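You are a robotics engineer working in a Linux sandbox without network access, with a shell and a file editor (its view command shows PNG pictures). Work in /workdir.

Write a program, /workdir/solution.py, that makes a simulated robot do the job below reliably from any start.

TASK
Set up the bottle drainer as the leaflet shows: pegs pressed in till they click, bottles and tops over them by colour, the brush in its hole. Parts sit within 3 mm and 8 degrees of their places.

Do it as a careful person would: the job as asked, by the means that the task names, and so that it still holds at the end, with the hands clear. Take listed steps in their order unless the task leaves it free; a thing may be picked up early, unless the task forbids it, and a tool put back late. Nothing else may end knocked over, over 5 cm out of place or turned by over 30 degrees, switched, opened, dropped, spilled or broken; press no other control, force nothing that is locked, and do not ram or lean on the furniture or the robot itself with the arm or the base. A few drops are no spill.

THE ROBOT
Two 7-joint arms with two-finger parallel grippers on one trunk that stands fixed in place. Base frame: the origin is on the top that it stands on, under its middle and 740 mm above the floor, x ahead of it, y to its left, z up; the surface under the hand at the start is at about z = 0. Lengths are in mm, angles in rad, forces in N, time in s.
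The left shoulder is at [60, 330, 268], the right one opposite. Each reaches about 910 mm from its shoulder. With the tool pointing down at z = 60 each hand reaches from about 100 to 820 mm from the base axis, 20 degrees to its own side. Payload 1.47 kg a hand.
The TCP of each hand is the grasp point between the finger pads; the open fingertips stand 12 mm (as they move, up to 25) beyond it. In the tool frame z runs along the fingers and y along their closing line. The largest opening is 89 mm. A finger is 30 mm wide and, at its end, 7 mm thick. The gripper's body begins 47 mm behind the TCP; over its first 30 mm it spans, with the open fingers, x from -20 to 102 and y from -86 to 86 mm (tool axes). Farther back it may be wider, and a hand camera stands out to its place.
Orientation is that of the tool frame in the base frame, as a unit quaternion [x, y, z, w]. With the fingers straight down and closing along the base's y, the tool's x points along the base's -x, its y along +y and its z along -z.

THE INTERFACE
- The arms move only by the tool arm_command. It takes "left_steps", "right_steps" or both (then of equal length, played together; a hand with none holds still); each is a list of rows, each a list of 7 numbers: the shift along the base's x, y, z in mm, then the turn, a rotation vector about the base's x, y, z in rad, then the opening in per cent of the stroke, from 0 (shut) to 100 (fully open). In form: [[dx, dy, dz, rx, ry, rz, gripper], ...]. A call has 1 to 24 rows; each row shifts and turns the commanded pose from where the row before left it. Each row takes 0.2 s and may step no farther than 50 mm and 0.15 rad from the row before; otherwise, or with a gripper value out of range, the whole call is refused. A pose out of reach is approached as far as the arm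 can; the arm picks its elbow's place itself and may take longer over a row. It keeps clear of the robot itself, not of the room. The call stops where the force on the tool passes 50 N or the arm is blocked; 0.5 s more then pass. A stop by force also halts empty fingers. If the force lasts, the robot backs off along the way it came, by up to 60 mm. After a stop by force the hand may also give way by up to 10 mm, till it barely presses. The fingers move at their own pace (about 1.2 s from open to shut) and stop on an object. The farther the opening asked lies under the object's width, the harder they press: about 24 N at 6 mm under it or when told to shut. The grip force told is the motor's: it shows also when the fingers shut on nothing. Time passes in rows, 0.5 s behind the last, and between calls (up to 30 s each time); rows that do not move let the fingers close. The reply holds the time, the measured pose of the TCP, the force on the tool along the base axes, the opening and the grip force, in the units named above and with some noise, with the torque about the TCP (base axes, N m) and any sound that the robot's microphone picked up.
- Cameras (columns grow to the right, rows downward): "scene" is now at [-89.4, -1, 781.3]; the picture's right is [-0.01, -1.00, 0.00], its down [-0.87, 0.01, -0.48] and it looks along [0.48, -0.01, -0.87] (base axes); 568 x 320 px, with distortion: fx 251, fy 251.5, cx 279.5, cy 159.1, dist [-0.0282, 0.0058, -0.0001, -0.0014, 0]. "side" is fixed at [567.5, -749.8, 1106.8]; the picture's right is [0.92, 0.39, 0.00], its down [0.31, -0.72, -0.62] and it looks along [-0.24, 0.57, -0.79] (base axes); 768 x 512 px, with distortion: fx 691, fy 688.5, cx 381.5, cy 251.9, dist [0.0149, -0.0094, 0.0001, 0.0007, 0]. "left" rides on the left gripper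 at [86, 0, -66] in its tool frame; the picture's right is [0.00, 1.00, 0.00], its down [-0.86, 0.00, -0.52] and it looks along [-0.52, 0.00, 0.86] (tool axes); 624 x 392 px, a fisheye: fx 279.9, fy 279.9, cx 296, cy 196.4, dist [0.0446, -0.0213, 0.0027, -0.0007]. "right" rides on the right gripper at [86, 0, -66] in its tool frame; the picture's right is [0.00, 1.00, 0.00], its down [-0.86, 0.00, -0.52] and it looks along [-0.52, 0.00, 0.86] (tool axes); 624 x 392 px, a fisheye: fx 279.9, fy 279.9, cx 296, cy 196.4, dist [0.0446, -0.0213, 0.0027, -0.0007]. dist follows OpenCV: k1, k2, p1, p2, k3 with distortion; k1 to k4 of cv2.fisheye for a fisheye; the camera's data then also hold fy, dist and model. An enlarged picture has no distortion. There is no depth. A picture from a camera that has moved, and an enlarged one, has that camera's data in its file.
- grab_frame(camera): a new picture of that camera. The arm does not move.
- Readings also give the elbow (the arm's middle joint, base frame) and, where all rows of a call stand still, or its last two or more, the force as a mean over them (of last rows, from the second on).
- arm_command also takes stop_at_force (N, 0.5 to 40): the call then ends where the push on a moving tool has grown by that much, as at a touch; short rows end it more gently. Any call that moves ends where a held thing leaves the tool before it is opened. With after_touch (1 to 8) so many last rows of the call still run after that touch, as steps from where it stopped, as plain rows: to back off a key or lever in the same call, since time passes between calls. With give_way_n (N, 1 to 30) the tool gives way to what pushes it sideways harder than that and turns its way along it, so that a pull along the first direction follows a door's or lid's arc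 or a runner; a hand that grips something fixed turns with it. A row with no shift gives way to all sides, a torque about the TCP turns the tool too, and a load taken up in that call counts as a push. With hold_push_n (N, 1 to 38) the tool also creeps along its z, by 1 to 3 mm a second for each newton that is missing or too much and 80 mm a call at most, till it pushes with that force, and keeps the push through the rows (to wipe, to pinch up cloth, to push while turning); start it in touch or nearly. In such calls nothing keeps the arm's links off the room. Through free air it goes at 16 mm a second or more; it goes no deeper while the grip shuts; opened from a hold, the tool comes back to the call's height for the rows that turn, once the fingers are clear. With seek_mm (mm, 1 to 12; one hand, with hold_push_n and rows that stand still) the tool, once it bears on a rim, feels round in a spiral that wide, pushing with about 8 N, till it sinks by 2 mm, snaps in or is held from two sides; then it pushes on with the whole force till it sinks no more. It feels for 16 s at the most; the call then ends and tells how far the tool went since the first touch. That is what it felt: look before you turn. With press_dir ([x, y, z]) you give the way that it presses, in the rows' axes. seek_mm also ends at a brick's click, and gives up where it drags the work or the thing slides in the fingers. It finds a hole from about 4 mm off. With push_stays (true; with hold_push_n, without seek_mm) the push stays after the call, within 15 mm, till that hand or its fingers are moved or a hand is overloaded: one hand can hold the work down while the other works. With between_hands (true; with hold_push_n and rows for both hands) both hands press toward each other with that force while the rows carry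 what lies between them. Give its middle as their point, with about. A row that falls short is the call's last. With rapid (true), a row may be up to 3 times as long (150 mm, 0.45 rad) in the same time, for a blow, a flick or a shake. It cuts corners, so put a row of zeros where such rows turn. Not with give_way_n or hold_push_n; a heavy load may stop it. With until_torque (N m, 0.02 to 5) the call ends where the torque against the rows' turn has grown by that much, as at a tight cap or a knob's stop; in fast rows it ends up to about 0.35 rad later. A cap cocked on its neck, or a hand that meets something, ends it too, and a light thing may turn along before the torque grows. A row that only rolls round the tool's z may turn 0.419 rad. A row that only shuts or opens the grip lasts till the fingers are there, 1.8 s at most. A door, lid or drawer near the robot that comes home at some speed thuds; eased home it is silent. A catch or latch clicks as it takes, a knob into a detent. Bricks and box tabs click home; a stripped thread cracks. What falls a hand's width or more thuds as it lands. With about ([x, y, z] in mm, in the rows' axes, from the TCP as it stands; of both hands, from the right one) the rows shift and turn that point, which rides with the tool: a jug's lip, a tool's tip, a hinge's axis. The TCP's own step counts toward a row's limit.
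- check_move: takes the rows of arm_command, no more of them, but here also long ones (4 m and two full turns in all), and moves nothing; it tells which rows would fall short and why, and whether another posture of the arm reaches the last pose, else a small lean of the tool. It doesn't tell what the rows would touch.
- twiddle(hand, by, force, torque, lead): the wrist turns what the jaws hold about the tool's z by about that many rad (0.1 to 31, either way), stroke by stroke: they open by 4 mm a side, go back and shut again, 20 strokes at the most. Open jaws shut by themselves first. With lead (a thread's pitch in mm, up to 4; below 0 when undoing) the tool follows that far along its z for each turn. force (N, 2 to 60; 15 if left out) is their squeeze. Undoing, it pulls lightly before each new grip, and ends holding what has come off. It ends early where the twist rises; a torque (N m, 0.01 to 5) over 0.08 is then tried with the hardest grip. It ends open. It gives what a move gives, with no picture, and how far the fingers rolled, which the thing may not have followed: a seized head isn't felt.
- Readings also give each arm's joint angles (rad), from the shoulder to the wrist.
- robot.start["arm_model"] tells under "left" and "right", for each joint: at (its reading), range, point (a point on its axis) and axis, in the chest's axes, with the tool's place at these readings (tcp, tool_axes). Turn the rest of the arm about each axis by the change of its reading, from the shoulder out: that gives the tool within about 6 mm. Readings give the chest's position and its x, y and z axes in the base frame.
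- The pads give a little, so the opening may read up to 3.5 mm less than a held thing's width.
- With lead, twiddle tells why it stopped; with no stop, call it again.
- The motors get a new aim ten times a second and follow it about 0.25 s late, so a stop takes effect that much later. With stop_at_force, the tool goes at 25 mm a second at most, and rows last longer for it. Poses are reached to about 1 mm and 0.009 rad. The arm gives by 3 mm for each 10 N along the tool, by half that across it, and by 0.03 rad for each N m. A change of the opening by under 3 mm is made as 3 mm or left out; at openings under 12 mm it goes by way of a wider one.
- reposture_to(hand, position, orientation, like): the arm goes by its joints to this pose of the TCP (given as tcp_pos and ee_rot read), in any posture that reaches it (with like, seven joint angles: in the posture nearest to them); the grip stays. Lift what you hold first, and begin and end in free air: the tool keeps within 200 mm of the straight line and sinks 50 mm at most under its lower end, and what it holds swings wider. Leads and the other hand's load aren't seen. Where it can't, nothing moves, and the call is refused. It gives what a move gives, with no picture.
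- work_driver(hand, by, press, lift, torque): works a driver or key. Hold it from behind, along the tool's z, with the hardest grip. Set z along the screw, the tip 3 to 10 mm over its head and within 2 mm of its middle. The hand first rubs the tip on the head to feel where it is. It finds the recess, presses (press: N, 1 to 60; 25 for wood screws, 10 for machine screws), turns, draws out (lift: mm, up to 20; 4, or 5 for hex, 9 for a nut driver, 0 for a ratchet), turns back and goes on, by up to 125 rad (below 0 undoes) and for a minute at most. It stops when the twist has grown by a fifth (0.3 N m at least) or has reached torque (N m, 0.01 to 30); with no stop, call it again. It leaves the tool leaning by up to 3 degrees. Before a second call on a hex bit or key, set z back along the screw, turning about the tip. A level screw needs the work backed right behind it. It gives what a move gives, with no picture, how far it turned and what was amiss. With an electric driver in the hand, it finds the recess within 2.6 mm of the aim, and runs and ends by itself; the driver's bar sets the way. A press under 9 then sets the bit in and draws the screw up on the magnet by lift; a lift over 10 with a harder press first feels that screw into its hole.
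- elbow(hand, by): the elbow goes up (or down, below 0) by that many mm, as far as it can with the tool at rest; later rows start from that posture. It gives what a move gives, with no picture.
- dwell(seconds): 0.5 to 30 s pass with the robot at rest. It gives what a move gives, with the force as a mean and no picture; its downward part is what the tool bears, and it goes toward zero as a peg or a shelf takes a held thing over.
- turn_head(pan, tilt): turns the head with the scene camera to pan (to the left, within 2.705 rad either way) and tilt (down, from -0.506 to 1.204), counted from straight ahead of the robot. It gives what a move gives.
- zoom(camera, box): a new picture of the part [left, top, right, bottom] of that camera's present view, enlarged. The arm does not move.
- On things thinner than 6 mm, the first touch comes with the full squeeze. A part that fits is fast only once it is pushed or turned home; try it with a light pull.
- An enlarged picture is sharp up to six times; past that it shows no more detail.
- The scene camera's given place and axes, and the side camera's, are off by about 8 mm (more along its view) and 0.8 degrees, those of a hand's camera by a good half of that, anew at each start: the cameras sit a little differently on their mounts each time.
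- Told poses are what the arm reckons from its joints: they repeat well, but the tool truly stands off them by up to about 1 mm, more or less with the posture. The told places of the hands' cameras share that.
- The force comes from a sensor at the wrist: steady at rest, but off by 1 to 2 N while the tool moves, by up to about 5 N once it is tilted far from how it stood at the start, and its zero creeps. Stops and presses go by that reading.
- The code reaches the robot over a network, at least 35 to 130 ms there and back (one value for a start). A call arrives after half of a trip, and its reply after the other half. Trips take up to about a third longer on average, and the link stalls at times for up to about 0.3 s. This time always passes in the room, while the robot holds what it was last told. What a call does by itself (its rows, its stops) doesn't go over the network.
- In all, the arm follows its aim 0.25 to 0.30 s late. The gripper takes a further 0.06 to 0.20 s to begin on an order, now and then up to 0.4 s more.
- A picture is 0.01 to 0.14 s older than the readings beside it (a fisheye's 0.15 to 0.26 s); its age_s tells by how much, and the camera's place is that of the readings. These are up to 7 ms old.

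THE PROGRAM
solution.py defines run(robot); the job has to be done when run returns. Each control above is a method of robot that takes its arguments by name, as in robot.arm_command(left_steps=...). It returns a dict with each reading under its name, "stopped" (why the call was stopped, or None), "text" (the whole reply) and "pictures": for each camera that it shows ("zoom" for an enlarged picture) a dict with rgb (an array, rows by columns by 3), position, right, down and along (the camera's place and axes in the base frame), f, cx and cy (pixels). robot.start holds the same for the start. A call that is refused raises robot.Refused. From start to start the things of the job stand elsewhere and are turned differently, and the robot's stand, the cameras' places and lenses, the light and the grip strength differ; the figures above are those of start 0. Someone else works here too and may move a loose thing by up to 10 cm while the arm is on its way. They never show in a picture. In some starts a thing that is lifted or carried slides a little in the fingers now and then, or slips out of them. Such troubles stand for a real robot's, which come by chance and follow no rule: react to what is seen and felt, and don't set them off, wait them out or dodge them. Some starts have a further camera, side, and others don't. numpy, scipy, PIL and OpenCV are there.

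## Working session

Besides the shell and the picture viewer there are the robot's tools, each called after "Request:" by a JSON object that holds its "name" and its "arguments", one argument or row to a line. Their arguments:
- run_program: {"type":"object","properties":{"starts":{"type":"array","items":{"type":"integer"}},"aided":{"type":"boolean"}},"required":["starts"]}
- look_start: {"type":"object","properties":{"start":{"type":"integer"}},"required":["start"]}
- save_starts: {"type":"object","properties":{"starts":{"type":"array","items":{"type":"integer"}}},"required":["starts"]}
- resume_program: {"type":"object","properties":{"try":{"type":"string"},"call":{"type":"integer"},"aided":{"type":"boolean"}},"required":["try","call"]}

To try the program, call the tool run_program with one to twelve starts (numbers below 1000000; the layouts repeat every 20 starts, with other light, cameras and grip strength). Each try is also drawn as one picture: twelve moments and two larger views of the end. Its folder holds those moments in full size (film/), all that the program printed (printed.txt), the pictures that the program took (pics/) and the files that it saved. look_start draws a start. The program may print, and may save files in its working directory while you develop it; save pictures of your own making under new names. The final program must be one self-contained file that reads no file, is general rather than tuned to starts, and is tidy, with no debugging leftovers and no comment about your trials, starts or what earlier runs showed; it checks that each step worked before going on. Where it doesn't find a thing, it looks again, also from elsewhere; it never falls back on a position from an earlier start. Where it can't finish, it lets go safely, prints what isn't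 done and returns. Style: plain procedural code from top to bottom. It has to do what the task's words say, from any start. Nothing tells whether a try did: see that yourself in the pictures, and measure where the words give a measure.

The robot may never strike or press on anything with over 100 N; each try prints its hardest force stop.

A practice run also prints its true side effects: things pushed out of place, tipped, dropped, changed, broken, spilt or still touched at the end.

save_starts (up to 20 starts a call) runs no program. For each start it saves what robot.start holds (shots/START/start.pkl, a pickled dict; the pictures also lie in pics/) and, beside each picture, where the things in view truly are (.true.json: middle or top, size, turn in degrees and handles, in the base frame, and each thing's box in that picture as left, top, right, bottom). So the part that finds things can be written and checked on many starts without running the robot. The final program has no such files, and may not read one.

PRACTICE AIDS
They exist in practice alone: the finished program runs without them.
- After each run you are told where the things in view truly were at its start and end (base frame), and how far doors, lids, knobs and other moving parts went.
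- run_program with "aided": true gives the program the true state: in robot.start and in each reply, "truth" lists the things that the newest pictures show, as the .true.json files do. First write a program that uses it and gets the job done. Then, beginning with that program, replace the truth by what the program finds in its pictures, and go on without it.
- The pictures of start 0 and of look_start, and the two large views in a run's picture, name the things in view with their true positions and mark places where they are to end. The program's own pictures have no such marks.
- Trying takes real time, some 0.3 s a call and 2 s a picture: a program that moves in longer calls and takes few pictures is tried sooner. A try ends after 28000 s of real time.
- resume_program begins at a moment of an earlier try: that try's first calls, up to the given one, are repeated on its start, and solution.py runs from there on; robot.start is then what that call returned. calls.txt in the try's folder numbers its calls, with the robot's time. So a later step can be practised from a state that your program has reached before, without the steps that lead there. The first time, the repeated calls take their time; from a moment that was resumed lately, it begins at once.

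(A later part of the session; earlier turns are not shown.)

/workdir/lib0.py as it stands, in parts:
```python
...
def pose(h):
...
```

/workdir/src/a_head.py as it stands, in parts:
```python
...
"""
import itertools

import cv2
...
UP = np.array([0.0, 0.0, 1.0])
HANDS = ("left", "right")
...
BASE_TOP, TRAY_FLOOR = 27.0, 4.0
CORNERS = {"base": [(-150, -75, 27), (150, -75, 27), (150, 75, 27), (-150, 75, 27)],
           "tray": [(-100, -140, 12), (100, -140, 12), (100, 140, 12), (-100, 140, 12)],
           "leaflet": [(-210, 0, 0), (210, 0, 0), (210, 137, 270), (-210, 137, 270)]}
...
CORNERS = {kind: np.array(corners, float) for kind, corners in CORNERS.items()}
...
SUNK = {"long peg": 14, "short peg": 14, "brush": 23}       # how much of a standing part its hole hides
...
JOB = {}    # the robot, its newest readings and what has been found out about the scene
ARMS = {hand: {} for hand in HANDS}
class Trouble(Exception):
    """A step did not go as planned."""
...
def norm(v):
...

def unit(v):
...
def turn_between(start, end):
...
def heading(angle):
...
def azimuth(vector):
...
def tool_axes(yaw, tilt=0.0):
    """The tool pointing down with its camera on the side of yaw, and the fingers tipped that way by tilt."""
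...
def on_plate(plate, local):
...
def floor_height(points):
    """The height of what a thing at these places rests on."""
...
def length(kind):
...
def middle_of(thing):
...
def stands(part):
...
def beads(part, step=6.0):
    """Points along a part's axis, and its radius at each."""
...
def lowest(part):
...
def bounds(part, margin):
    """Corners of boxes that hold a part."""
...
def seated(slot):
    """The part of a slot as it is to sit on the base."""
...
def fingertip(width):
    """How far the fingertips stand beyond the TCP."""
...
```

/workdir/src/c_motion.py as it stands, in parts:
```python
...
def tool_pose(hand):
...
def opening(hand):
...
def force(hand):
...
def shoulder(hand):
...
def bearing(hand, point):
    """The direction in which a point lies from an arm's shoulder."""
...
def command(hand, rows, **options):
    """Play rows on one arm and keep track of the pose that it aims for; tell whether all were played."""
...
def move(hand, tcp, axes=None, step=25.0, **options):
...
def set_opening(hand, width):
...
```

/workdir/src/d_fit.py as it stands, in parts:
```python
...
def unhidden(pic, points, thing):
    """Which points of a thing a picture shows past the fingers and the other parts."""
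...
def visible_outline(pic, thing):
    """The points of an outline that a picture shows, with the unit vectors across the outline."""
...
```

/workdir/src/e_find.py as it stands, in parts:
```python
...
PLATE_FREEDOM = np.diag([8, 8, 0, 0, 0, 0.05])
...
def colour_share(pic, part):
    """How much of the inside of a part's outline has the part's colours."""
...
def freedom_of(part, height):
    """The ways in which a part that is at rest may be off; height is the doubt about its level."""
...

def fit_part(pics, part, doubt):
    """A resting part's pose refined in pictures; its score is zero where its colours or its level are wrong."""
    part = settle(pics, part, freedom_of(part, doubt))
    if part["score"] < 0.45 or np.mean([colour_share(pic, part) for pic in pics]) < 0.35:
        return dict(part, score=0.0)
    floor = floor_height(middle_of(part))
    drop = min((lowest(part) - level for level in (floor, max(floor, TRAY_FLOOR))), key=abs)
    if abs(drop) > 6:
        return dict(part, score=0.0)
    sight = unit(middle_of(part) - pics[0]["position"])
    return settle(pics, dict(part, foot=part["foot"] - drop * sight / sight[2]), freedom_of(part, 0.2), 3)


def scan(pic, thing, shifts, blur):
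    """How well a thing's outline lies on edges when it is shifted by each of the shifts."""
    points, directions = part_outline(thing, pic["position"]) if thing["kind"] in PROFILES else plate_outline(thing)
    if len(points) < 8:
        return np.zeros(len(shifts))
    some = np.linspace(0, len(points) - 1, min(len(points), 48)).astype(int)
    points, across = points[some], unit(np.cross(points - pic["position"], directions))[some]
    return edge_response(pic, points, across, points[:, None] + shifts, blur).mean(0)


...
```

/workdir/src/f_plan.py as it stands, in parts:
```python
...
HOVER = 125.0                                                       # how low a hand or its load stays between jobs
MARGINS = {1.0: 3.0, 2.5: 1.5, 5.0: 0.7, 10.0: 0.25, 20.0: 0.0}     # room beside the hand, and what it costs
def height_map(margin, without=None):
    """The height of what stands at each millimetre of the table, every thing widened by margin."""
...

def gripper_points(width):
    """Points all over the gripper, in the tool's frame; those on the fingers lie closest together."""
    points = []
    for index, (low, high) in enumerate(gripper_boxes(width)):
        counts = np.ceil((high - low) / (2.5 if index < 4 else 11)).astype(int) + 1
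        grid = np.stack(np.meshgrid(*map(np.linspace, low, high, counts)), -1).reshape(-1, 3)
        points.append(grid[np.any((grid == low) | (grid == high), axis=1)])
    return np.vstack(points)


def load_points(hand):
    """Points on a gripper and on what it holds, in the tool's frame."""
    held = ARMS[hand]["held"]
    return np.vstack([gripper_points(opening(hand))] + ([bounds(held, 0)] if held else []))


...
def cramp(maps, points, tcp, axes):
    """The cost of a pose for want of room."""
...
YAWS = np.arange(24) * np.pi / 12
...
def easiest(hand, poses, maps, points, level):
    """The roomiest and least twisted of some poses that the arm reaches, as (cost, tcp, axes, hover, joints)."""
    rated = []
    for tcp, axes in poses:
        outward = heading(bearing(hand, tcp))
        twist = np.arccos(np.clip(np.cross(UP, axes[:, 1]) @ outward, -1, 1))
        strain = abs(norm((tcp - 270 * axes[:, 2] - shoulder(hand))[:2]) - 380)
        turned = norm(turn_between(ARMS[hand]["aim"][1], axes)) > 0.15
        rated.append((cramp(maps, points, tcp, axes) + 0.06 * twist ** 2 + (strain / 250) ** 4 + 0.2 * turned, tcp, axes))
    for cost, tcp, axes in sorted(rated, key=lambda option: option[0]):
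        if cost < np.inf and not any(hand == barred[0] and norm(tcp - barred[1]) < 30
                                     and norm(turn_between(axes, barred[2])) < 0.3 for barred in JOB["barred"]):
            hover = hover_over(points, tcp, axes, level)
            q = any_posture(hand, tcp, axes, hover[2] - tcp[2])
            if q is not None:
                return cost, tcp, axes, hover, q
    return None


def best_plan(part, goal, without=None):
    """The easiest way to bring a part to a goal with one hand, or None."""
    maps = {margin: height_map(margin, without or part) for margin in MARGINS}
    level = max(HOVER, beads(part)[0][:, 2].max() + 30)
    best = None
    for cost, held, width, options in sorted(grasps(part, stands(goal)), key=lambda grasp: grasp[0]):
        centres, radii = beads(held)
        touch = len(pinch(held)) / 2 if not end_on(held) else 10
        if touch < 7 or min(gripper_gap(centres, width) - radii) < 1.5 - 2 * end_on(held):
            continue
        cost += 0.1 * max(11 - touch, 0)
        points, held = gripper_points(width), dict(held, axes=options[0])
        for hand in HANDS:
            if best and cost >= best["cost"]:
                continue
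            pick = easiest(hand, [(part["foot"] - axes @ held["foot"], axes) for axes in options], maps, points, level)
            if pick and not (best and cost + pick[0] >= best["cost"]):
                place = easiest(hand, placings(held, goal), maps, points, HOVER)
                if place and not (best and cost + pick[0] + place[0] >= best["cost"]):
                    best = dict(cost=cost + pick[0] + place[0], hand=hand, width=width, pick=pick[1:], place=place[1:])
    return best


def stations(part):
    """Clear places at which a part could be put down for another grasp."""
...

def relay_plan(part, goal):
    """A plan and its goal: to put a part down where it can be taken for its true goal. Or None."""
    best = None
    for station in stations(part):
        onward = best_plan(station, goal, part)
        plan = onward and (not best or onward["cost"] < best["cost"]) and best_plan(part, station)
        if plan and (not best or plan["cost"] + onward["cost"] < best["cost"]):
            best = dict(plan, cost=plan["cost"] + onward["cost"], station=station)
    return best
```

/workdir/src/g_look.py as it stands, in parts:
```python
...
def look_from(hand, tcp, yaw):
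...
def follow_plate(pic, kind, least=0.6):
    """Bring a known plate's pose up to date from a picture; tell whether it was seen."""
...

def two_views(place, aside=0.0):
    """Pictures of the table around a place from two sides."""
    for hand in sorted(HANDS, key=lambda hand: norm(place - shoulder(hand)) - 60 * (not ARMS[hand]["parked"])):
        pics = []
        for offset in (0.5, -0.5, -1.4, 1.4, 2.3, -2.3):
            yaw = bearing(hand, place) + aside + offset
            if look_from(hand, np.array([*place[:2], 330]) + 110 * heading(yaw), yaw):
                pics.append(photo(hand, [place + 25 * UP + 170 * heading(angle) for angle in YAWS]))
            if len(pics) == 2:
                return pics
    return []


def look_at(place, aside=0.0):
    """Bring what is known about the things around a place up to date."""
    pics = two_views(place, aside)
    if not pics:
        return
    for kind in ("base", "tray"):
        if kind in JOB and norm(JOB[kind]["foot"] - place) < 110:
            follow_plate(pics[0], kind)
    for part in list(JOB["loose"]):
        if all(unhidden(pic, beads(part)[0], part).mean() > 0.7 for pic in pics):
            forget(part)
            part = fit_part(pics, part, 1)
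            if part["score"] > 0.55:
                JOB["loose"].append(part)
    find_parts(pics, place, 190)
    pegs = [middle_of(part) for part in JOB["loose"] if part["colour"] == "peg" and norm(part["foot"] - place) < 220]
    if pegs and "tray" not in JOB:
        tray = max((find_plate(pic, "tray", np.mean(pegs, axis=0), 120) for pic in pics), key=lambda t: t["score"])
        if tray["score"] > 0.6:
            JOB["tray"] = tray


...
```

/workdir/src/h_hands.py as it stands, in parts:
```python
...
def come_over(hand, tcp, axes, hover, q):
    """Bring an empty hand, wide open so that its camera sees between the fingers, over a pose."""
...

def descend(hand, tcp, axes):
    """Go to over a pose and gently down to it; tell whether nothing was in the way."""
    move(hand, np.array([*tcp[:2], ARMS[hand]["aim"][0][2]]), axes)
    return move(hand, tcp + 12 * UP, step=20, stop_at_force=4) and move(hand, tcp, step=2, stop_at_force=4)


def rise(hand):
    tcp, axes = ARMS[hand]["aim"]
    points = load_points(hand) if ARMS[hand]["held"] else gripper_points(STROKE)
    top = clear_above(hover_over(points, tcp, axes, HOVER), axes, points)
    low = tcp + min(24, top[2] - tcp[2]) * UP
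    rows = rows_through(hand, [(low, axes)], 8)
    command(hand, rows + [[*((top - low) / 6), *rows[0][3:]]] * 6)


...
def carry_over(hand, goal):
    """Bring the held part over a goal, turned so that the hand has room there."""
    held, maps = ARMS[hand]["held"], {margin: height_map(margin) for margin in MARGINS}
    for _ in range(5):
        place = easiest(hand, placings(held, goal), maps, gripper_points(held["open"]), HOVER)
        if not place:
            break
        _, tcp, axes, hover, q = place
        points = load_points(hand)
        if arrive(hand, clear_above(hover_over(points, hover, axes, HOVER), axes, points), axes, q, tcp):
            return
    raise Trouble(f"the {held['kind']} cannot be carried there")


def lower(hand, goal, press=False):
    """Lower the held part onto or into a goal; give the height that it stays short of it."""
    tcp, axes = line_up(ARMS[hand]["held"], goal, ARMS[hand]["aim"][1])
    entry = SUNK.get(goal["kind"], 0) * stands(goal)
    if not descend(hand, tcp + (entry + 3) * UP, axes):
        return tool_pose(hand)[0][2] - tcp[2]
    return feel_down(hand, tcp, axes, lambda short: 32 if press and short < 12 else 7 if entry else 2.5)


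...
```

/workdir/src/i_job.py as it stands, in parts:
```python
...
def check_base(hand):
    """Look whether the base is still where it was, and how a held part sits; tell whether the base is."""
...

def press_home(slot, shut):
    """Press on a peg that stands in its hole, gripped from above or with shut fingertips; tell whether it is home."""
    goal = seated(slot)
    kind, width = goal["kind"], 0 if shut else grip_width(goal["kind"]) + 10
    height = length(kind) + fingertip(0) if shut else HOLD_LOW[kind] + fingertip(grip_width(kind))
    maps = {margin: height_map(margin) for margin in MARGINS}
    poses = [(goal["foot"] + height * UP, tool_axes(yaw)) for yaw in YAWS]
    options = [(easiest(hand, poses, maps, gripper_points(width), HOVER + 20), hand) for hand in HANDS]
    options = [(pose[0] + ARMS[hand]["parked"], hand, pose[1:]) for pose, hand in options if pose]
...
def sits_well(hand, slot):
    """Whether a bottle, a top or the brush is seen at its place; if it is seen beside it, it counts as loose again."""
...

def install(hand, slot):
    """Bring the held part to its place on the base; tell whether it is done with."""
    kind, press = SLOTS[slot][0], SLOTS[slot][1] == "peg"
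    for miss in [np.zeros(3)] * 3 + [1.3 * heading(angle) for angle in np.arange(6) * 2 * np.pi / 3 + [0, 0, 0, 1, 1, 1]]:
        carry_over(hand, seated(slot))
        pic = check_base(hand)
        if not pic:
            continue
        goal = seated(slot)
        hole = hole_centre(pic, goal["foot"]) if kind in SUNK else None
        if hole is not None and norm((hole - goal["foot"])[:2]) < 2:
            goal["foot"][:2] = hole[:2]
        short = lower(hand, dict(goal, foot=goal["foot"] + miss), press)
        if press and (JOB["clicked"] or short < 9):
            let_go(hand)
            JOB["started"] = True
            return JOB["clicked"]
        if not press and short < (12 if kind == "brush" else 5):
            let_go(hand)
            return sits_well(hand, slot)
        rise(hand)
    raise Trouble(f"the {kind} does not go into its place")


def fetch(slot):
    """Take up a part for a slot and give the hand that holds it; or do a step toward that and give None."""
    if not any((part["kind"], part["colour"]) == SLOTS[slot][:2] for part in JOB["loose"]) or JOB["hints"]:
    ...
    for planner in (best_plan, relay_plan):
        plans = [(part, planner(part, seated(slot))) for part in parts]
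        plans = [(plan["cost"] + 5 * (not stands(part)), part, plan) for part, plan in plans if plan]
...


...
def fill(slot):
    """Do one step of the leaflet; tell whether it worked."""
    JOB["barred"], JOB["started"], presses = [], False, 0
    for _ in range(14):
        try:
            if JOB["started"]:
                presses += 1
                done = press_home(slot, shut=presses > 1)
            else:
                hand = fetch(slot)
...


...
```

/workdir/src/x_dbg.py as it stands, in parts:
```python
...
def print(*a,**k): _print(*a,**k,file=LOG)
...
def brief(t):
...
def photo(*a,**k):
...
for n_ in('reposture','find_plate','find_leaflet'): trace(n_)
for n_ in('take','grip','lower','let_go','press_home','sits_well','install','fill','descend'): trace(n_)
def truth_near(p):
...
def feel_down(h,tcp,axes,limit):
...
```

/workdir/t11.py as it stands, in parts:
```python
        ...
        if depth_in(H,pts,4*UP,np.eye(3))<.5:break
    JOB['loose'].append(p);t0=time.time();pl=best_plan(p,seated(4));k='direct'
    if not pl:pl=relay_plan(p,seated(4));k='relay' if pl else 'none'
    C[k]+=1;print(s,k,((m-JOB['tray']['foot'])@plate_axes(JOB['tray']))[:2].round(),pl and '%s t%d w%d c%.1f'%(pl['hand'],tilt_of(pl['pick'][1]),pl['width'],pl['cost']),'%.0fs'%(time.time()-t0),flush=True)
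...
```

```bash
cd /workdir && cat tmp/t11.txt; grep -vE "photo|reposture|descend|^       " runs/015_start2/log.txt | cut -c1-260 | head -90
```

```text
0 none [ -64. -119.] None 87s
1 relay [-15. -48.] left t0 w22 c2.0 136s
2 direct [-54. -34.] left t-37 w18 c2.3 1s
3 relay [-34. -47.] left t0 w22 c1.9 151s
4 direct [-59. -25.] left t-37 w22 c3.6 1s
5 none [-14. -15.] None 77s
6 direct [ 35. -92.] right t64 w22 c2.4 1s
7 relay [  52. -118.] right t0 w18 c9.8 87s
    7 find_plate ({},base,[300.   0.   0.],200) ->  base m[278.8  53.3   0. ] a[-67. -74.   0.] s0.82
    7 find_leaflet ({}) ->  leaflet m[461.6  10.9   0. ] a[  -2. -100.    0.] s0.95
   23 find_plate ({},base,[279.6  49.4   0. ],120) ->  base m[279.8  51.8   0. ] a[-67. -74.   0.] s0.60
   28 find_plate ({},base,[279.9  51.7   0. ],120) ->  base m[276.2  50.8   0. ] a[-67. -74.   0.] s0.68
calib n 28 std 0.14 [-2.6  2.8  4.7] [ 7.4 -0.5  1.5]
   51 find_plate ({},base,[280.2  51.2   0. ],120) ->  base m[278.4  53.6   0. ] a[-66. -75.   0.] s0.77
calib n 28 std 0.11 [ 4.6  0.9 -3.9] [-0.5 -0.8  7.1]
   70 find_plate ({},tray,[261.6 328.4  36.6],120) ->  tray m[289.5 330.9   0. ] a[  -0. -100.    0.] s1.00
   70 find_plate ({},tray,[261.6 328.4  36.6],120) ->  tray m[289.7 330.7   0. ] a[   0. -100.    0.] s1.00
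   70 look_at ([310. 320.   0.],0) missing [('bottle', 'pink'), ('bottle', 'green'), ('bottle', 'blue'), ('top', 'pink'), ('top', 'green'), ('top', 'blue')]
   93 look_at ([ 310. -280.    0.],0) missing []
   93 PLAN pe long peg m[299.1 275.8  53.5] a[ -0.  -0. 100.] s0.95 left cost 0.3 w24 pick ([299.1 275.8  74.2],yaw-105/t0) place ([377.9 107.4  83.2],yaw-105/t0) 
  128 grip (left,pe long peg m[299.9 276.4  53.5] a[ -0.  -0. 100.] s0.98,[299.9 276.4  74.2],yaw-105/t0,23.8) -> None
  130 take (pe long peg m[299.1 275.8  53.5] a[ -0.  -0. 100.] s0.95,{}) -> True
  136 held long peg foot [ 0.  -0.  70.6] -> [ 0.4  0.1 70.5] dax [-0.6  0.   0. ] s0.81  TRUE d[ 0.1 -1.  -0.1] tilt0 z[128.0, 227.0]
  155   ! snap None [377.6 107.3  84.4] [-0.7  0.9  9.5]
  155 feel 17.4:0,0,0 15.8:0,0,0 14.4:0,0,-0 12.8:-0,0,-0 12.9:-2,2,5 10.1:1,-0,1 9.2:1,-0,3 8.0:0,-0,3 6.4:-0,0,4 6.1:-1,1,5 5.3:0,-0,7 4.8:-0,0,8 3.8:-2,1,11 2.8:0,0,10 0.9:-1,1,10 dxy [-0.5  0. ] CLICK
  155 lower (left,pe long peg m[378.  107.2  62.5] a[  0.   0. 100.] s0.00,True) -> 0.9
  162 let_go (left) -> pe long peg m[377.7 107.3  63.2] a[ -0.  -1. 100.] s0.00
  162 install (left,0) -> True
  162 fill (0) -> True
  162 PLAN pe long peg m[299.3 385.7  53.6] a[ -0.  -0. 100.] s0.92 left cost 0.4 w24 pick ([299.3 385.8  74.2],yaw60/t0) place ([324.4  47.9  83.2],yaw-105/t0) 
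  179 grip (left,pe long peg m[298.6 384.8  53.5] a[  0.  -0. 100.] s1.00,[298.7 384.9  74.1],yaw60/t0,23.8) -> None
  182 take (pe long peg m[299.3 385.7  53.6] a[ -0.  -0. 100.] s0.92,{}) -> True
  190 held long peg foot [-0.1 -0.  70.7] -> [-0.1  0.  70.2] dax [ 0.1 -0.  -0. ] s0.88  TRUE d[ 0.7 -0.7 -0.4] tilt0 z[129.0, 228.0]
  217 feel 17.3:0,-0,0 16.2:0,-0,0 13.8:0,-0,0 12.4:0,0,0 11.6:-2,0,1 11.2:-1,1,2 10.3:0,-1,3 9.5:-0,0,6 9.1:-1,0,7 6.9:-1,-1,6 6.6:0,0,7 6.3:0,1,9 5.8:-1,2,13 5.3:-1,1,14 4.8:-1,0,17 3.7:-0,-0,18 3.2:-0,-0,19 1.3:-0,-1,18 -0.6:-0,-1,18 -1.1:-1,-0,19 -3.7:0,-1
  217 lower (left,pe long peg m[324.3  47.8  62.5] a[  0.   0. 100.] s0.00,True) -> -7.3
  224 let_go (left) -> pe long peg m[325.   46.3  55.2] a[ -0.  -1. 100.] s0.00
  224 install (left,1) -> False
  238 grip (left,pe long peg m[324.9  47.7  63.7] a[  1.   0. 100.] s0.99,[324.6  47.6  84.3],yaw-75/t0,23.8) -> None
  248 feel 2.0:-2,1,6 2.0:-0,2,7 2.0:-1,1,9 1.9:-1,1,12 1.8:-2,-0,14 1.7:-2,1,18 1.1:-0,1,18 -0.7:0,-0,18 -2.3:0,-0,18 -2.8:-0,0,19 -5.0:0,-0,18 -6.8:0,-0,18 dxy [ 0.  -0.4] 
  254 let_go (left) -> pe long peg m[324.4  47.4  54.9] a[  0.   0. 100.] s0.00
  254 press_home (1) -> False
  258 press_home (1) -> True
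  258 fill (1) -> True
  258 PLAN pe long peg m[299.2 330.9  53.6] a[ -0.  -0. 100.] s0.93 left cost 0.3 w24 pick ([299.2 330.9  74.2],yaw45/t0) place ([271.1 -10.1  83.2],yaw-75/t0) 
  275 grip (left,pe long peg m[298.6 330.   53.5] a[  0.  -0. 100.] s1.00,[298.7 330.   74.1],yaw45/t0,23.8) -> None
  278 take (pe long peg m[299.2 330.9  53.6] a[ -0.  -0. 100.] s0.93,{}) -> True
  285 held long peg foot [ 0.5 -0.  71.4] -> [ 0.6 -0.1 70.7] dax [-0.1  0.   0. ] s0.91  TRUE d[ 1.4  0.1 -0.3] tilt0 z[130.0, 230.0]
  305   ! snap None [270.3 -12.7  84.2] [ 1.4 -0.3 10.5]
  305 feel 17.9:0,0,0 16.8:0,0,0 14.8:0,0,-0 13.6:0,0,0 12.8:-0,1,3 10.7:0,-0,-0 10.0:-0,0,2 9.2:-1,1,4 7.0:1,1,3 6.5:0,0,5 5.6:-1,1,8 5.0:-0,1,9 4.4:-1,2,12 2.7:0,-0,10 1.9:1,0,10 0.5:1,-0,10 dxy [-0.  -0.8] CLICK
  305 lower (left,pe long peg m[270.6 -11.4  62.5] a[  0.   0. 100.] s0.00,True) -> 0.5
  311 let_go (left) -> pe long peg m[270.5 -12.4  63. ] a[ -0.  -0. 100.] s0.00
  311 install (left,2) -> True
  311 fill (2) -> True
  311 PLAN pe short peg m[209.  275.9  24. ] a[ -0.  -0. 100.] s1.00 right cost 1.2 w24 pick ([209.  275.9  46.7],yaw105/t0) place ([321.4 158.2  55.7],yaw105/t0) 
  326 verdict right hand would fall short: row 14, 15 (row 14: the arm is stretched; short by 26.0 mm and 0.017 rad; another posture of the arm reaches the last pose)
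  346 grip (right,pe short peg m[209.4 275.3  24. ] a[ -0.  -0. 100.] s1.00,[209.4 275.3  46.7],yaw105/t0,23.8) -> None
  348 take (pe short peg m[209.  275.9  24. ] a[ -0.  -0. 100.] s1.00,{}) -> True
  354 held short peg foot [-0.8  0.  42.6] -> [-0.8 -0.4 41.9] dax [ 0.2 -0.   0. ] s0.83  TRUE d[ 0.6  0.3 -0.9] tilt0 z[128.0, 168.0]
  376   ! snap None [321.6 158.6  55.3] [ 0.1  1.3 12.9]
  376 feel 17.0:0,0,0 16.0:-0,-0,0 13.6:0,0,0 13.1:1,-1,1 11.3:1,-1,1 10.3:0,-1,3 10.1:0,0,4 9.2:0,-1,6 7.6:0,1,4 6.8:0,-1,6 6.3:-0,-1,8 5.8:-1,-1,10 5.6:-0,-0,11 5.3:-0,-1,12 5.0:-0,-2,14 4.6:0,-1,15 4.5:0,0,16 0.4:0,1,13 dxy [-0.1  0.1] CLICK
  376 lower (right,pe short peg m[321.5 157.7  33. ] a[  0.   0. 100.] s0.00,True) -> 0.4
  382 let_go (right) -> pe short peg m[321.5 157.7  33.4] a[ -0.   0. 100.] s0.00
  382 install (right,3) -> True
  382 fill (3) -> True
  382 PLAN pe short peg m[209.  330.9  24. ] a[ -0.  -0. 100.] s1.00 left cost 1.4 w24 pick ([209.4 330.9  49.6],yaw0/t-14) place ([267.4  98.5  58.6],yaw-165/t-14) 
  414 grip (left,pe short peg m[207.9 330.3  24. ] a[ -0.  -0. 100.] s1.00,[208.3 330.3  49.6],yaw0/t-14,23.8) -> None
  416 take (pe short peg m[209.  330.9  24. ] a[ -0.  -0. 100.] s1.00,{}) -> True
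  425 held short peg foot [10.8 -0.  44.2] -> [10.8  0.  43.6] dax [-0.2  0.   0.1] s0.84  TRUE d[-0.6 -0.  -0.6] tilt0 z[129.0, 169.0]
  445   ! snap None [268.2  98.2  58.2] [-0.3  1.3 11.4]
  445 feel 17.0:-0,0,0 15.4:0,0,0 14.0:0,0,0 12.5:-0,2,3 11.0:1,-1,1 9.5:-1,-0,4 8.1:-1,-1,3 6.8:3,2,4 5.8:-3,1,6 5.1:-2,2,9 4.6:1,1,8 4.3:-2,0,12 2.0:2,-0,9 0.3:-0,1,11 dxy [0.3 0.1] CLICK
  445 lower (left,pe short peg m[268.2  98.2  33. ] a[  0.   0. 100.] s0.00,True) -> 0.3
  452 let_go (left) -> pe short peg m[268.6  98.4  33.3] a[ -0.  -0. 100.] s0.00
  452 install (left,4) -> True
  452 fill (4) -> True
  452 PLAN pe short peg m[253.9 371.2  10.9] a[-75.  67.   0.] s0.66 left cost 1.5 w23 pick ([238.6 384.9  30.8],yaw-42/t56) place ([200.6  24.9  56.5],yaw-135/t-34) 
  452 verdict left hand would fall short: row 17 (row 17: the arm would meet the robot's body; short by 25.0 mm and 0.0 rad; another posture of the arm reaches the last pose)
  464 verdict left hand would fall short: row 2 (row 2: the arm would meet the robot's body; short by 27.0 mm and 0.0 rad; no clear posture reaches the last pose from here; it does with the tool turned by [-0.192, -0.07, -0.157] rad about the base axes)
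  464 take (pe short peg m[253.9 371.2  10.9] a[-75.  67.   0.] s0.66,{}) RAISED the left hand does not get over that place
short peg in hole 6: the left hand does not get over that place
  466 PLAN pe short peg m[253.9 371.2  10.9] a[-75.  67.   0.] s0.66 left cost 2.5 w19 pick ([255.8 369.5  33.1],yaw-42/t-20) place ([257.9 364.4  33.1],yaw60/t-20) station pe short peg m[256.7 362.2  10.9] a[-50. -87.   0.] s0.66
  518 grip (left,pe short peg m[254.3 372.5  10.9] a[-73.  68.  -0.] s0.71,[256.2 370.8  33.1],yaw-43/t-20,18.8) RAISED the fingers did not shut on the short peg
  518 take (pe short peg m[253.9 371.2  10.9] a[-75.  67.   0.] s0.66,{}) RAISED the fingers did not shut on the short peg
short peg in hole 6: the fingers did not shut on the short peg
  530 look_at ([253.9 371.2   0. ],0) missing [('brush', 'yellow')]
  540 look_at ([310. 320.   0.],0) missing [('short peg', 'peg')]
  559 look_at ([ 310. -280.    0.],0) missing [('short peg', 'peg')]
  579 look_at ([238.6 330.6   0. ],0) missing []
  579 PLAN pe short peg m[237.1 396.5  11. ] a[ 60. -80.   1.] s0.88 left cost 1.6 w23 pick ([251.3 377.7  30.8],yaw127/t56) place ([200.8  25.1  56.7],yaw-135/t-33) 
  602 grip (left,pe short peg m[238.1 396.2  11. ] a[ 60. -80.   1.] s0.91,[252.2 377.4  30.8],yaw127/t56,22.8) -> None
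  604 take (pe short peg m[237.1 396.5  11. ] a[ 60. -80.   1.] s0.88,{}) -> True
  616 held short peg foot [ 6.  -0.  47.7] -> [ 6.  -0.2 47.1] dax [-0.1  0.   0.1] s0.89  TRUE d[ 0.3 -0.8 -1.4] tilt1 z[131.0, 172.0]
  635   ! snap None [200.1  24.3  56.7] [-0.5 -1.   9.5]
  635 feel 18.1:0,-0,0 16.9:0,-0,0 15.6:1,-0,0 13.4:0,0,0 12.5:0,0,0 11.4:0,0,2 10.3:0,0,3 9.3:-0,1,5 7.3:-0,1,4 7.1:0,0,5 6.1:-0,-0,8 5.1:-0,0,10 4.6:1,1,12 2.6:-0,-1,9 1.1:-0,-1,10 dxy [ 0.  -0.2] CLICK
  635 lower (left,pe short peg m[215.1  39.2  33. ] a[  0.   0. 100.] s0.00,True) -> 1.1
  641 let_go (left) -> pe short peg m[215.   39.   34.1] a[  0.   0. 100.] s0.00
  641 install (left,5) -> True
  641 fill (5) -> True
  641 PLAN pi bottle m[ 292.9 -310.2   57.2] a[ -1.   0. 100.] s0.95 right cost 0.5 w61 pick ([ 293.3 -310.3   92.6],yaw0/t0) place ([378.7 106.9 115.4],yaw105/t0) 
```

```bash
cd /workdir && pkill -f t11.py; grep -vE "photo|reposture|descend|^       " runs/015_start2/log.txt | cut -c1-230 | tail -n +91 | head -42
```

```text
  663 grip (right,pi bottle m[ 293.7 -310.6   57.1] a[ -1.   0. 100.] s0.95,[ 294.1 -310.7   92.5],yaw0/t0,60.8) -> None
  666 take (pi bottle m[ 292.9 -310.2   57.2] a[ -1.   0. 100.] s0.95,{}) -> True
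  675 held bottle foot [-0.3  0.  88.4] -> [-1.8 -0.4 89. ] dax [ 0.7 -0.  -0. ] s0.89  TRUE d[-0.2 -0.   0.6] tilt0 z[141.0, 247.0]
  685 feel 2.3:0,0,0 1.2:0,0,-0 -0.5:0,-0,1 -0.5:0,1,4 dxy [ 1.  -0.2] 
  685 lower (right,pi bottle m[378.2 106.8  80. ] a[  0.   0. 100.] s0.00,False) -> -0.5
  691 let_go (right) -> pi bottle m[379.6 106.9  79.6] a[ -0.  -0. 100.] s0.00
  691 sits_well (right,6) -> False
  691 install (right,6) -> False
  691 PLAN pi bottle m[380.4 107.3  79.9] a[ -1.   1. 100.] s0.97 left cost 0.2 w61 pick ([380.9 107.  115.3],yaw-105/t0) place ([378.2 106.8 115.4],yaw-105/t0) 
  716 grip (left,pi bottle m[379.6 106.   80.2] a[ -1.   0. 100.] s0.97,[380.  105.7 115.6],yaw-105/t0,60.8) -> None
  718 take (pi bottle m[380.4 107.3  79.9] a[ -1.   1. 100.] s0.97,{}) -> True
  724 held bottle foot [ 0.2  0.  88.6] -> [-1.   0.1 89.2] dax [ 0.5 -0.  -0. ] s0.87  TRUE d[ 0.  -1.2  0.5] tilt0 z[141.0, 247.0]
  735 feel 3.2:0,0,0 1.8:0,-0,0 0.4:0,0,0 -0.5:-1,0,3 dxy [0.1 0.5] 
  735 lower (left,pi bottle m[377.9 107.2  80. ] a[  0.   0. 100.] s0.00,False) -> -0.5
  740 let_go (left) -> pi bottle m[377.8 108.5  79.3] a[ -0.   0. 100.] s0.00
  740 sits_well (left,6) -> True
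  740 install (left,6) -> True
  740 fill (6) -> True
  740 PLAN gr bottle m[ 381.  -311.3   57. ] a[ -1.   0. 100.] s0.95 right cost 0.4 w61 pick ([ 381.3 -311.4   92.5],yaw105/t0) place ([324.2  47.8 115.4],yaw60/t0) 
  761 grip (right,gr bottle m[ 380.4 -311.5   57.1] a[ -1.   0. 100.] s0.98,[ 380.8 -311.6   92.5],yaw105/t0,60.8) -> None
  764 take (gr bottle m[ 381.  -311.3   57. ] a[ -1.   0. 100.] s0.95,{}) -> True
  772 held bottle foot [-0.6  0.  89.1] -> [-1.3 -0.5 89.8] dax [-0.4 -0.  -0. ] s0.91  TRUE d[ 0.2 -0.2  0.5] tilt1 z[142.0, 248.0]
  784 feel 3.5:-0,0,-0 2.5:0,0,-0 0.9:0,1,0 -0.4:0,1,1 -0.4:-0,-1,4 dxy [0.7 0.6] 
  784 lower (right,gr bottle m[324.4  47.9  80. ] a[  0.   0. 100.] s0.00,False) -> -0.4
  789 let_go (right) -> gr bottle m[324.6  48.5  80.2] a[  0.   0. 100.] s0.00
  789 sits_well (right,7) -> False
  789 install (right,7) -> False
  789 PLAN gr bottle m[325.8  50.1  80.1] a[ -1.  -1. 100.] s0.97 right cost 0.0 w61 pick ([326.2  50.6 115.5],yaw60/t0) place ([324.4  47.9 115.4],yaw60/t0) 
  803 grip (right,gr bottle m[326.   50.2  80.1] a[ -1.  -1. 100.] s1.00,[326.4  50.7 115.6],yaw60/t0,60.8) -> None
  805 take (gr bottle m[325.8  50.1  80.1] a[ -1.  -1. 100.] s0.97,{}) -> True
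  811 held bottle foot [-0.7  0.  89.2] -> [-1.9 -0.4 89.9] dax [ 0.5  0.  -0. ] s0.91  TRUE d[ 0.6 -0.2  0.8] tilt1 z[141.0, 248.0]
  823 feel 3.4:0,0,0 1.9:0,0,0 0.7:0,0,0 -0.7:0,0,1 -0.7:-0,1,4 dxy [0.4 0.9] 
  823 lower (right,gr bottle m[324.7  47.8  80. ] a[  0.   0. 100.] s0.00,False) -> -0.7
  828 let_go (right) -> gr bottle m[325.   49.4  79.8] a[ -0.  -0. 100.] s0.00
  828 sits_well (right,7) -> False
  828 install (right,7) -> False
  828 PLAN gr bottle m[325.   50.9  80. ] a[ -1.  -1. 100.] s0.97 right cost 0.0 w61 pick ([325.3  51.2 115.4],yaw60/t0) place ([324.7  47.8 115.4],yaw60/t0) 
  842 grip (right,gr bottle m[324.8  50.8  80.1] a[ -0.  -0. 100.] s0.99,[325.1  51.1 115.5],yaw60/t0,60.8) -> None
  845 take (gr bottle m[325.   50.9  80. ] a[ -1.  -1. 100.] s0.97,{}) -> True
  850 held bottle foot [-0.7  0.  89.3] -> [-1.8 -0.2 90. ] dax [ 0.5  0.  -0. ] s0.90  TRUE d[-0.2 -0.   0.2] tilt0 z[142.0, 249.0]
  862 feel 4.3:0,0,0 3.0:0,0,0 1.6:0,0,-0 -0.7:0,0,1 -0.7:0,-0,3 dxy [0.3 0.7] 
  862 lower (right,gr bottle m[324.7  47.7  80. ] a[  0.   0. 100.] s0.00,False) -> -0.7
```

```bash
cd /workdir && python3 - <<'EOF'
def sub(p,*pairs):
    s=open(p).read()
    for a,b in zip(pairs[::2],pairs[1::2]):
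        assert s.count(a)==1,(p,a,s.count(a))
        s=s.replace(a,b)
    open(p,'w').write(s)
def between(p,a,b,new):
    s=open(p).read();i=s.index(a);j=s.index(b,i) if b else len(s);open(p,'w').write(s[:i]+new+s[j:])
open('ed.py','w').write('''def sub(p,*pairs):
    p='/workdir/src/'+p;s=open(p).read()
    for a,b in zip(pairs[::2],pairs[1::2]):
        assert s.count(a)==1,(p,a,s.count(a))
        s=s.replace(a,b)
    open(p,'w').write(s)
def between(p,a,b,new):
    p='/workdir/src/'+p;s=open(p).read();i=s.index(a);j=s.index(b,i) if b else len(s);open(p,'w').write(s[:i]+new+s[j:])
''')
from ed import *
sub('a_head.py','import itertools\n','import functools\nimport itertools\n')
sub('f_plan.py','def gripper_points(width):','@functools.lru_cache\ndef gripper_points(width):',
 'gripper_points(opening(hand))','gripper_points(round(opening(hand)))',
 '''def gripper_points''','''def gripper_points''',
 '''def best_plan(part, goal, without=None):
    """The easiest way to bring a part to a goal with one hand, or None."""
    maps = {margin: height_map(margin, without or part) for margin in MARGINS}
''','''def best_plan(part, goal, maps):
    """The easiest way to bring a part to a goal with one hand, or None."""
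''','''@functools.lru_cache''','''def height_maps(without=None):
    return {margin: height_map(margin, without) for margin in MARGINS}


@functools.lru_cache''',
'''        turned = norm(turn_between(ARMS[hand]["aim"][1], axes)) > 0.15
        rated.append((cramp(maps, points, tcp, axes) + 0.06 * twist ** 2 + (strain / 250) ** 4 + 0.2 * turned, tcp, axes))
''','''        bother = 0.2 * (np.sum(ARMS[hand]["aim"][1] * axes) < 2.98) + 0.15 * ARMS[hand]["parked"]
        rated.append((cramp(maps, points, tcp, axes) + 0.06 * twist ** 2 + (strain / 250) ** 4 + bother, tcp, axes))
''')
between('f_plan.py','def relay_plan',None,'''def relay_plan(part, goal, maps):
    """The easiest way to put a part down at a station from which it can be brought to its goal, or None."""
    best = None
    for index, station in enumerate(stations(part) if best_plan(part, part, maps) else []):
        if best and best["onward"] < 1.5 + index / 12:
            break
        onward = best_plan(station, goal, maps)
        plan = onward and (not best or onward["cost"] < best["onward"]) and best_plan(part, station, maps)
        if plan:
            best = dict(plan, onward=onward["cost"], station=station)
    return best


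''')
sub('h_hands.py','{margin: height_map(margin) for margin in MARGINS}','height_maps()')
between('h_hands.py','def descend','def rise','''def trim(hand, tcp, axes, point):
    """Take out the arm's slack, so that a point of the tool stands right over where it is at a pose."""
    for _ in range(5):
        now, now_axes = tool_pose(hand)
        error, lean = (tcp + axes @ point - now - now_axes @ point) * [1, 1, 0], turn_between(now_axes, axes)
        if norm(error) < 0.35 and norm(lean) < 0.008:
            break
        command(hand, [[*(0.9 * error - 0.7 * np.cross(lean, axes @ point)), *(0.7 * lean), ARMS[hand]["grip"]]])


def descend(hand, tcp, axes, point=np.zeros(3)):
    """Go to over a pose and gently down to it; tell whether nothing was in the way."""
    move(hand, np.array([*tcp[:2], ARMS[hand]["aim"][0][2]]), axes)
    if not move(hand, tcp + 12 * UP, step=20, stop_at_force=4):
        return False
    trim(hand, tcp, axes, point)
    return move(hand, np.array([*ARMS[hand]["aim"][0][:2], tcp[2]]), step=2, stop_at_force=4)


''')
sub('h_hands.py','''    if not descend(hand, tcp + (entry + 3) * UP, axes):
        return tool_pose(hand)[0][2] - tcp[2]
''','''    if not descend(hand, tcp + (entry + 3) * UP, axes, ARMS[hand]["held"]["foot"]):
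        return tool_pose(hand)[0][2] - tcp[2]
    trim(hand, tcp, axes, ARMS[hand]["held"]["foot"])
''')
between('e_find.py','def fit_part','def scan','''def fit_part(pics, part, doubt):
    """A resting part's pose refined in pictures; its score is zero where its colours or its level are wrong."""
    part = settle(pics, part, freedom_of(part, doubt))
    if part["score"] < 0.45 or np.mean([colour_share(pic, part) for pic in pics]) < 0.35:
        return dict(part, score=0.0)
    floor = floor_height(middle_of(part))
    drop = min((lowest(part) - level for level in (floor, max(floor, TRAY_FLOOR))), key=abs)
    if abs(drop) > 6:
        return dict(part, score=0.0)
    sight = unit(middle_of(part) - pics[0]["position"])
    ways = [dict(part, foot=part["foot"] - drop * sight / sight[2])]
    if not stands(part) and part["kind"] not in ("top", "brush"):
        ways.append(dict(part, foot=2 * middle_of(ways[0]) - ways[0]["foot"], axis=-part["axis"]))
    return max((settle(pics, way, freedom_of(way, 0.2), 4) for way in ways), key=lambda way: way["score"])


''')
between('g_look.py','def two_views','def look_at','''def two_views(place, side, points):
    """Pictures of some points around a place from two directions, as near as may be to side(hand)."""
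    for hand in sorted(HANDS, key=lambda hand: norm(place - shoulder(hand)) + 120 * ARMS[hand]["parked"]):
        pics = []
        for yaw in side(hand) + np.array([0.6, -0.6, -1.5, 1.5, 2.4, -2.4]):
            if look_from(hand, np.array([*place[:2], 320]) + 100 * heading(yaw), yaw):
                pics.append(photo(hand, points))
            if len(pics) == 2:
                return pics
    return []


''')
sub('g_look.py','    pics = two_views(place, aside)\n','''    ring = [place + 25 * UP + 170 * heading(angle) for angle in YAWS]
    pics = two_views(place, lambda hand: bearing(hand, place) + aside, ring)
''','''        if all(unhidden(pic, beads(part)[0], part).mean() > 0.7 for pic in pics):
''','''        if all(unhidden(pic, beads(part)[0], part).mean() > 0.7 and len(visible_outline(pic, part)[0]) > 20
               for pic in pics):
''')
between('i_job.py','def press_home','def install','''def press_home(slot):
    """Press with shut fingertips on a peg that stands in its hole; tell whether it is home."""
    goal, maps = seated(slot), height_maps()
    height = length(goal["kind"]) + fingertip(0)
    poses = [(goal["foot"] + height * UP, tool_axes(yaw)) for yaw in YAWS]
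    options = [(easiest(hand, poses, maps, gripper_points(0), HOVER + 20), hand) for hand in HANDS]
    options = [(pose[0], hand, pose[1:]) for pose, hand in options if pose]
    if not options:
        raise Trouble("no hand gets at the peg from above")
    _, hand, (tcp, axes, hover, q) = min(options, key=lambda option: option[:2])
    come_over(hand, tcp, axes, hover, q)
    if not check_base(hand):
        return False
    tcp, zero = seated(slot)["foot"] + height * UP, force(hand)
    set_opening(hand, 0)
    if not descend(hand, tcp + 14 * UP, axes):
        raise Trouble("the fingertips met something over the peg")
    short = feel_down(hand, tcp, axes, lambda short: 40)
    push = (force(hand) - zero)[2]
    move(hand, *tool_pose(hand))
    rise(hand)
    if short < -3 and push < 5:
        JOB["started"] = False
        JOB["hints"].insert(0, tcp)
        raise Trouble("the peg does not stand in its hole")
    return JOB["clicked"] or short < 1.2


def misplaced(slots):
    """Those of some slots whose parts are not seen at their places; a part seen beside its place is loose again."""
    places = [seated(slot)["foot"] for slot in slots] + [JOB["base"]["foot"]]
    pics = two_views(np.mean(places, axis=0), lambda hand: azimuth(JOB["base"]["axis"]) - np.pi / 2,
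                     np.vstack([on_plate(JOB["base"], CORNERS["base"])] + [bounds(seated(slot), 5) for slot in slots]))
    if not pics or not follow_plate(pics[0], "base"):
        raise Trouble("the base is not to be seen")
    JOB["base"], wrong = settle(pics, JOB["base"], PLATE_FREEDOM), []
    for slot in slots:
        goal = seated(slot)
        seen = settle(pics, goal, np.diag([5, 5, 2, 0.03, 0.03, 0]))
        entry = SUNK.get(goal["kind"], length(goal["kind"]) / 2)
        off = seen["foot"] + entry * seen["axis"] - goal["foot"] - entry * UP
        if seen["score"] < 0.5:
            JOB["hints"].append(goal["foot"])
        elif norm(off[:2]) > 2.2 or abs(off[2]) > 4 or seen["axis"][2] < np.cos(0.1):
            JOB["loose"].append(seen)
        else:
            continue
        wrong.append(slot)
    return wrong


''')
sub('i_job.py','return sits_well(hand, slot)','return not misplaced([slot])',
'''planner(part, seated(slot))''','planner(part, seated(slot), height_maps(part))',
'''    JOB["barred"], JOB["started"], presses = [], False, 0
''','''    JOB["barred"], JOB["started"] = [], False
''','''                presses += 1
                done = press_home(slot, shut=presses > 1)
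''','''                done = press_home(slot)
''')
sub('x_dbg.py',"'sits_well'","'misplaced'")
open('src/x_dbg.py','a').write('''_settle=settle
def settle(pics,t,f,*a):
    r=_settle(pics,t,f,*a)
    if len(f)==6 and f[3,3]==0.03: print('     check',brief(r),'off',middle_of(r)-middle_of(t),truth_near(r))
    return r
''')
s=open('t11.py').read().replace("best_plan(p,seated(4))","best_plan(p,seated(4),height_maps(p))").replace("relay_plan(p,seated(4))","relay_plan(p,seated(4),height_maps(p))");open('t11.py','w').write(s)
EOF
./build.sh src/x_dbg.py; cat > lg.sh <<'EOF'
#!/bin/bash
# lg.sh RUN : terse summary of each start's log
for d in /workdir/runs/$1*; do echo "== $(basename $d) $(tail -1 $d/log.txt | cut -c1-150)"; grep -E "^[a-zA-Z]" $d/log.txt | grep -vE "^calib|^The drainer|^Not done" | cut -c1-150 | uniq -c | head -${2:-8}; grep -E " ! " $d/log.txt | grep -v "snap None" | cut -c1-170 | head -${2:-8}; done
EOF
chmod +x lg.sh
```

```text
(no output)
```

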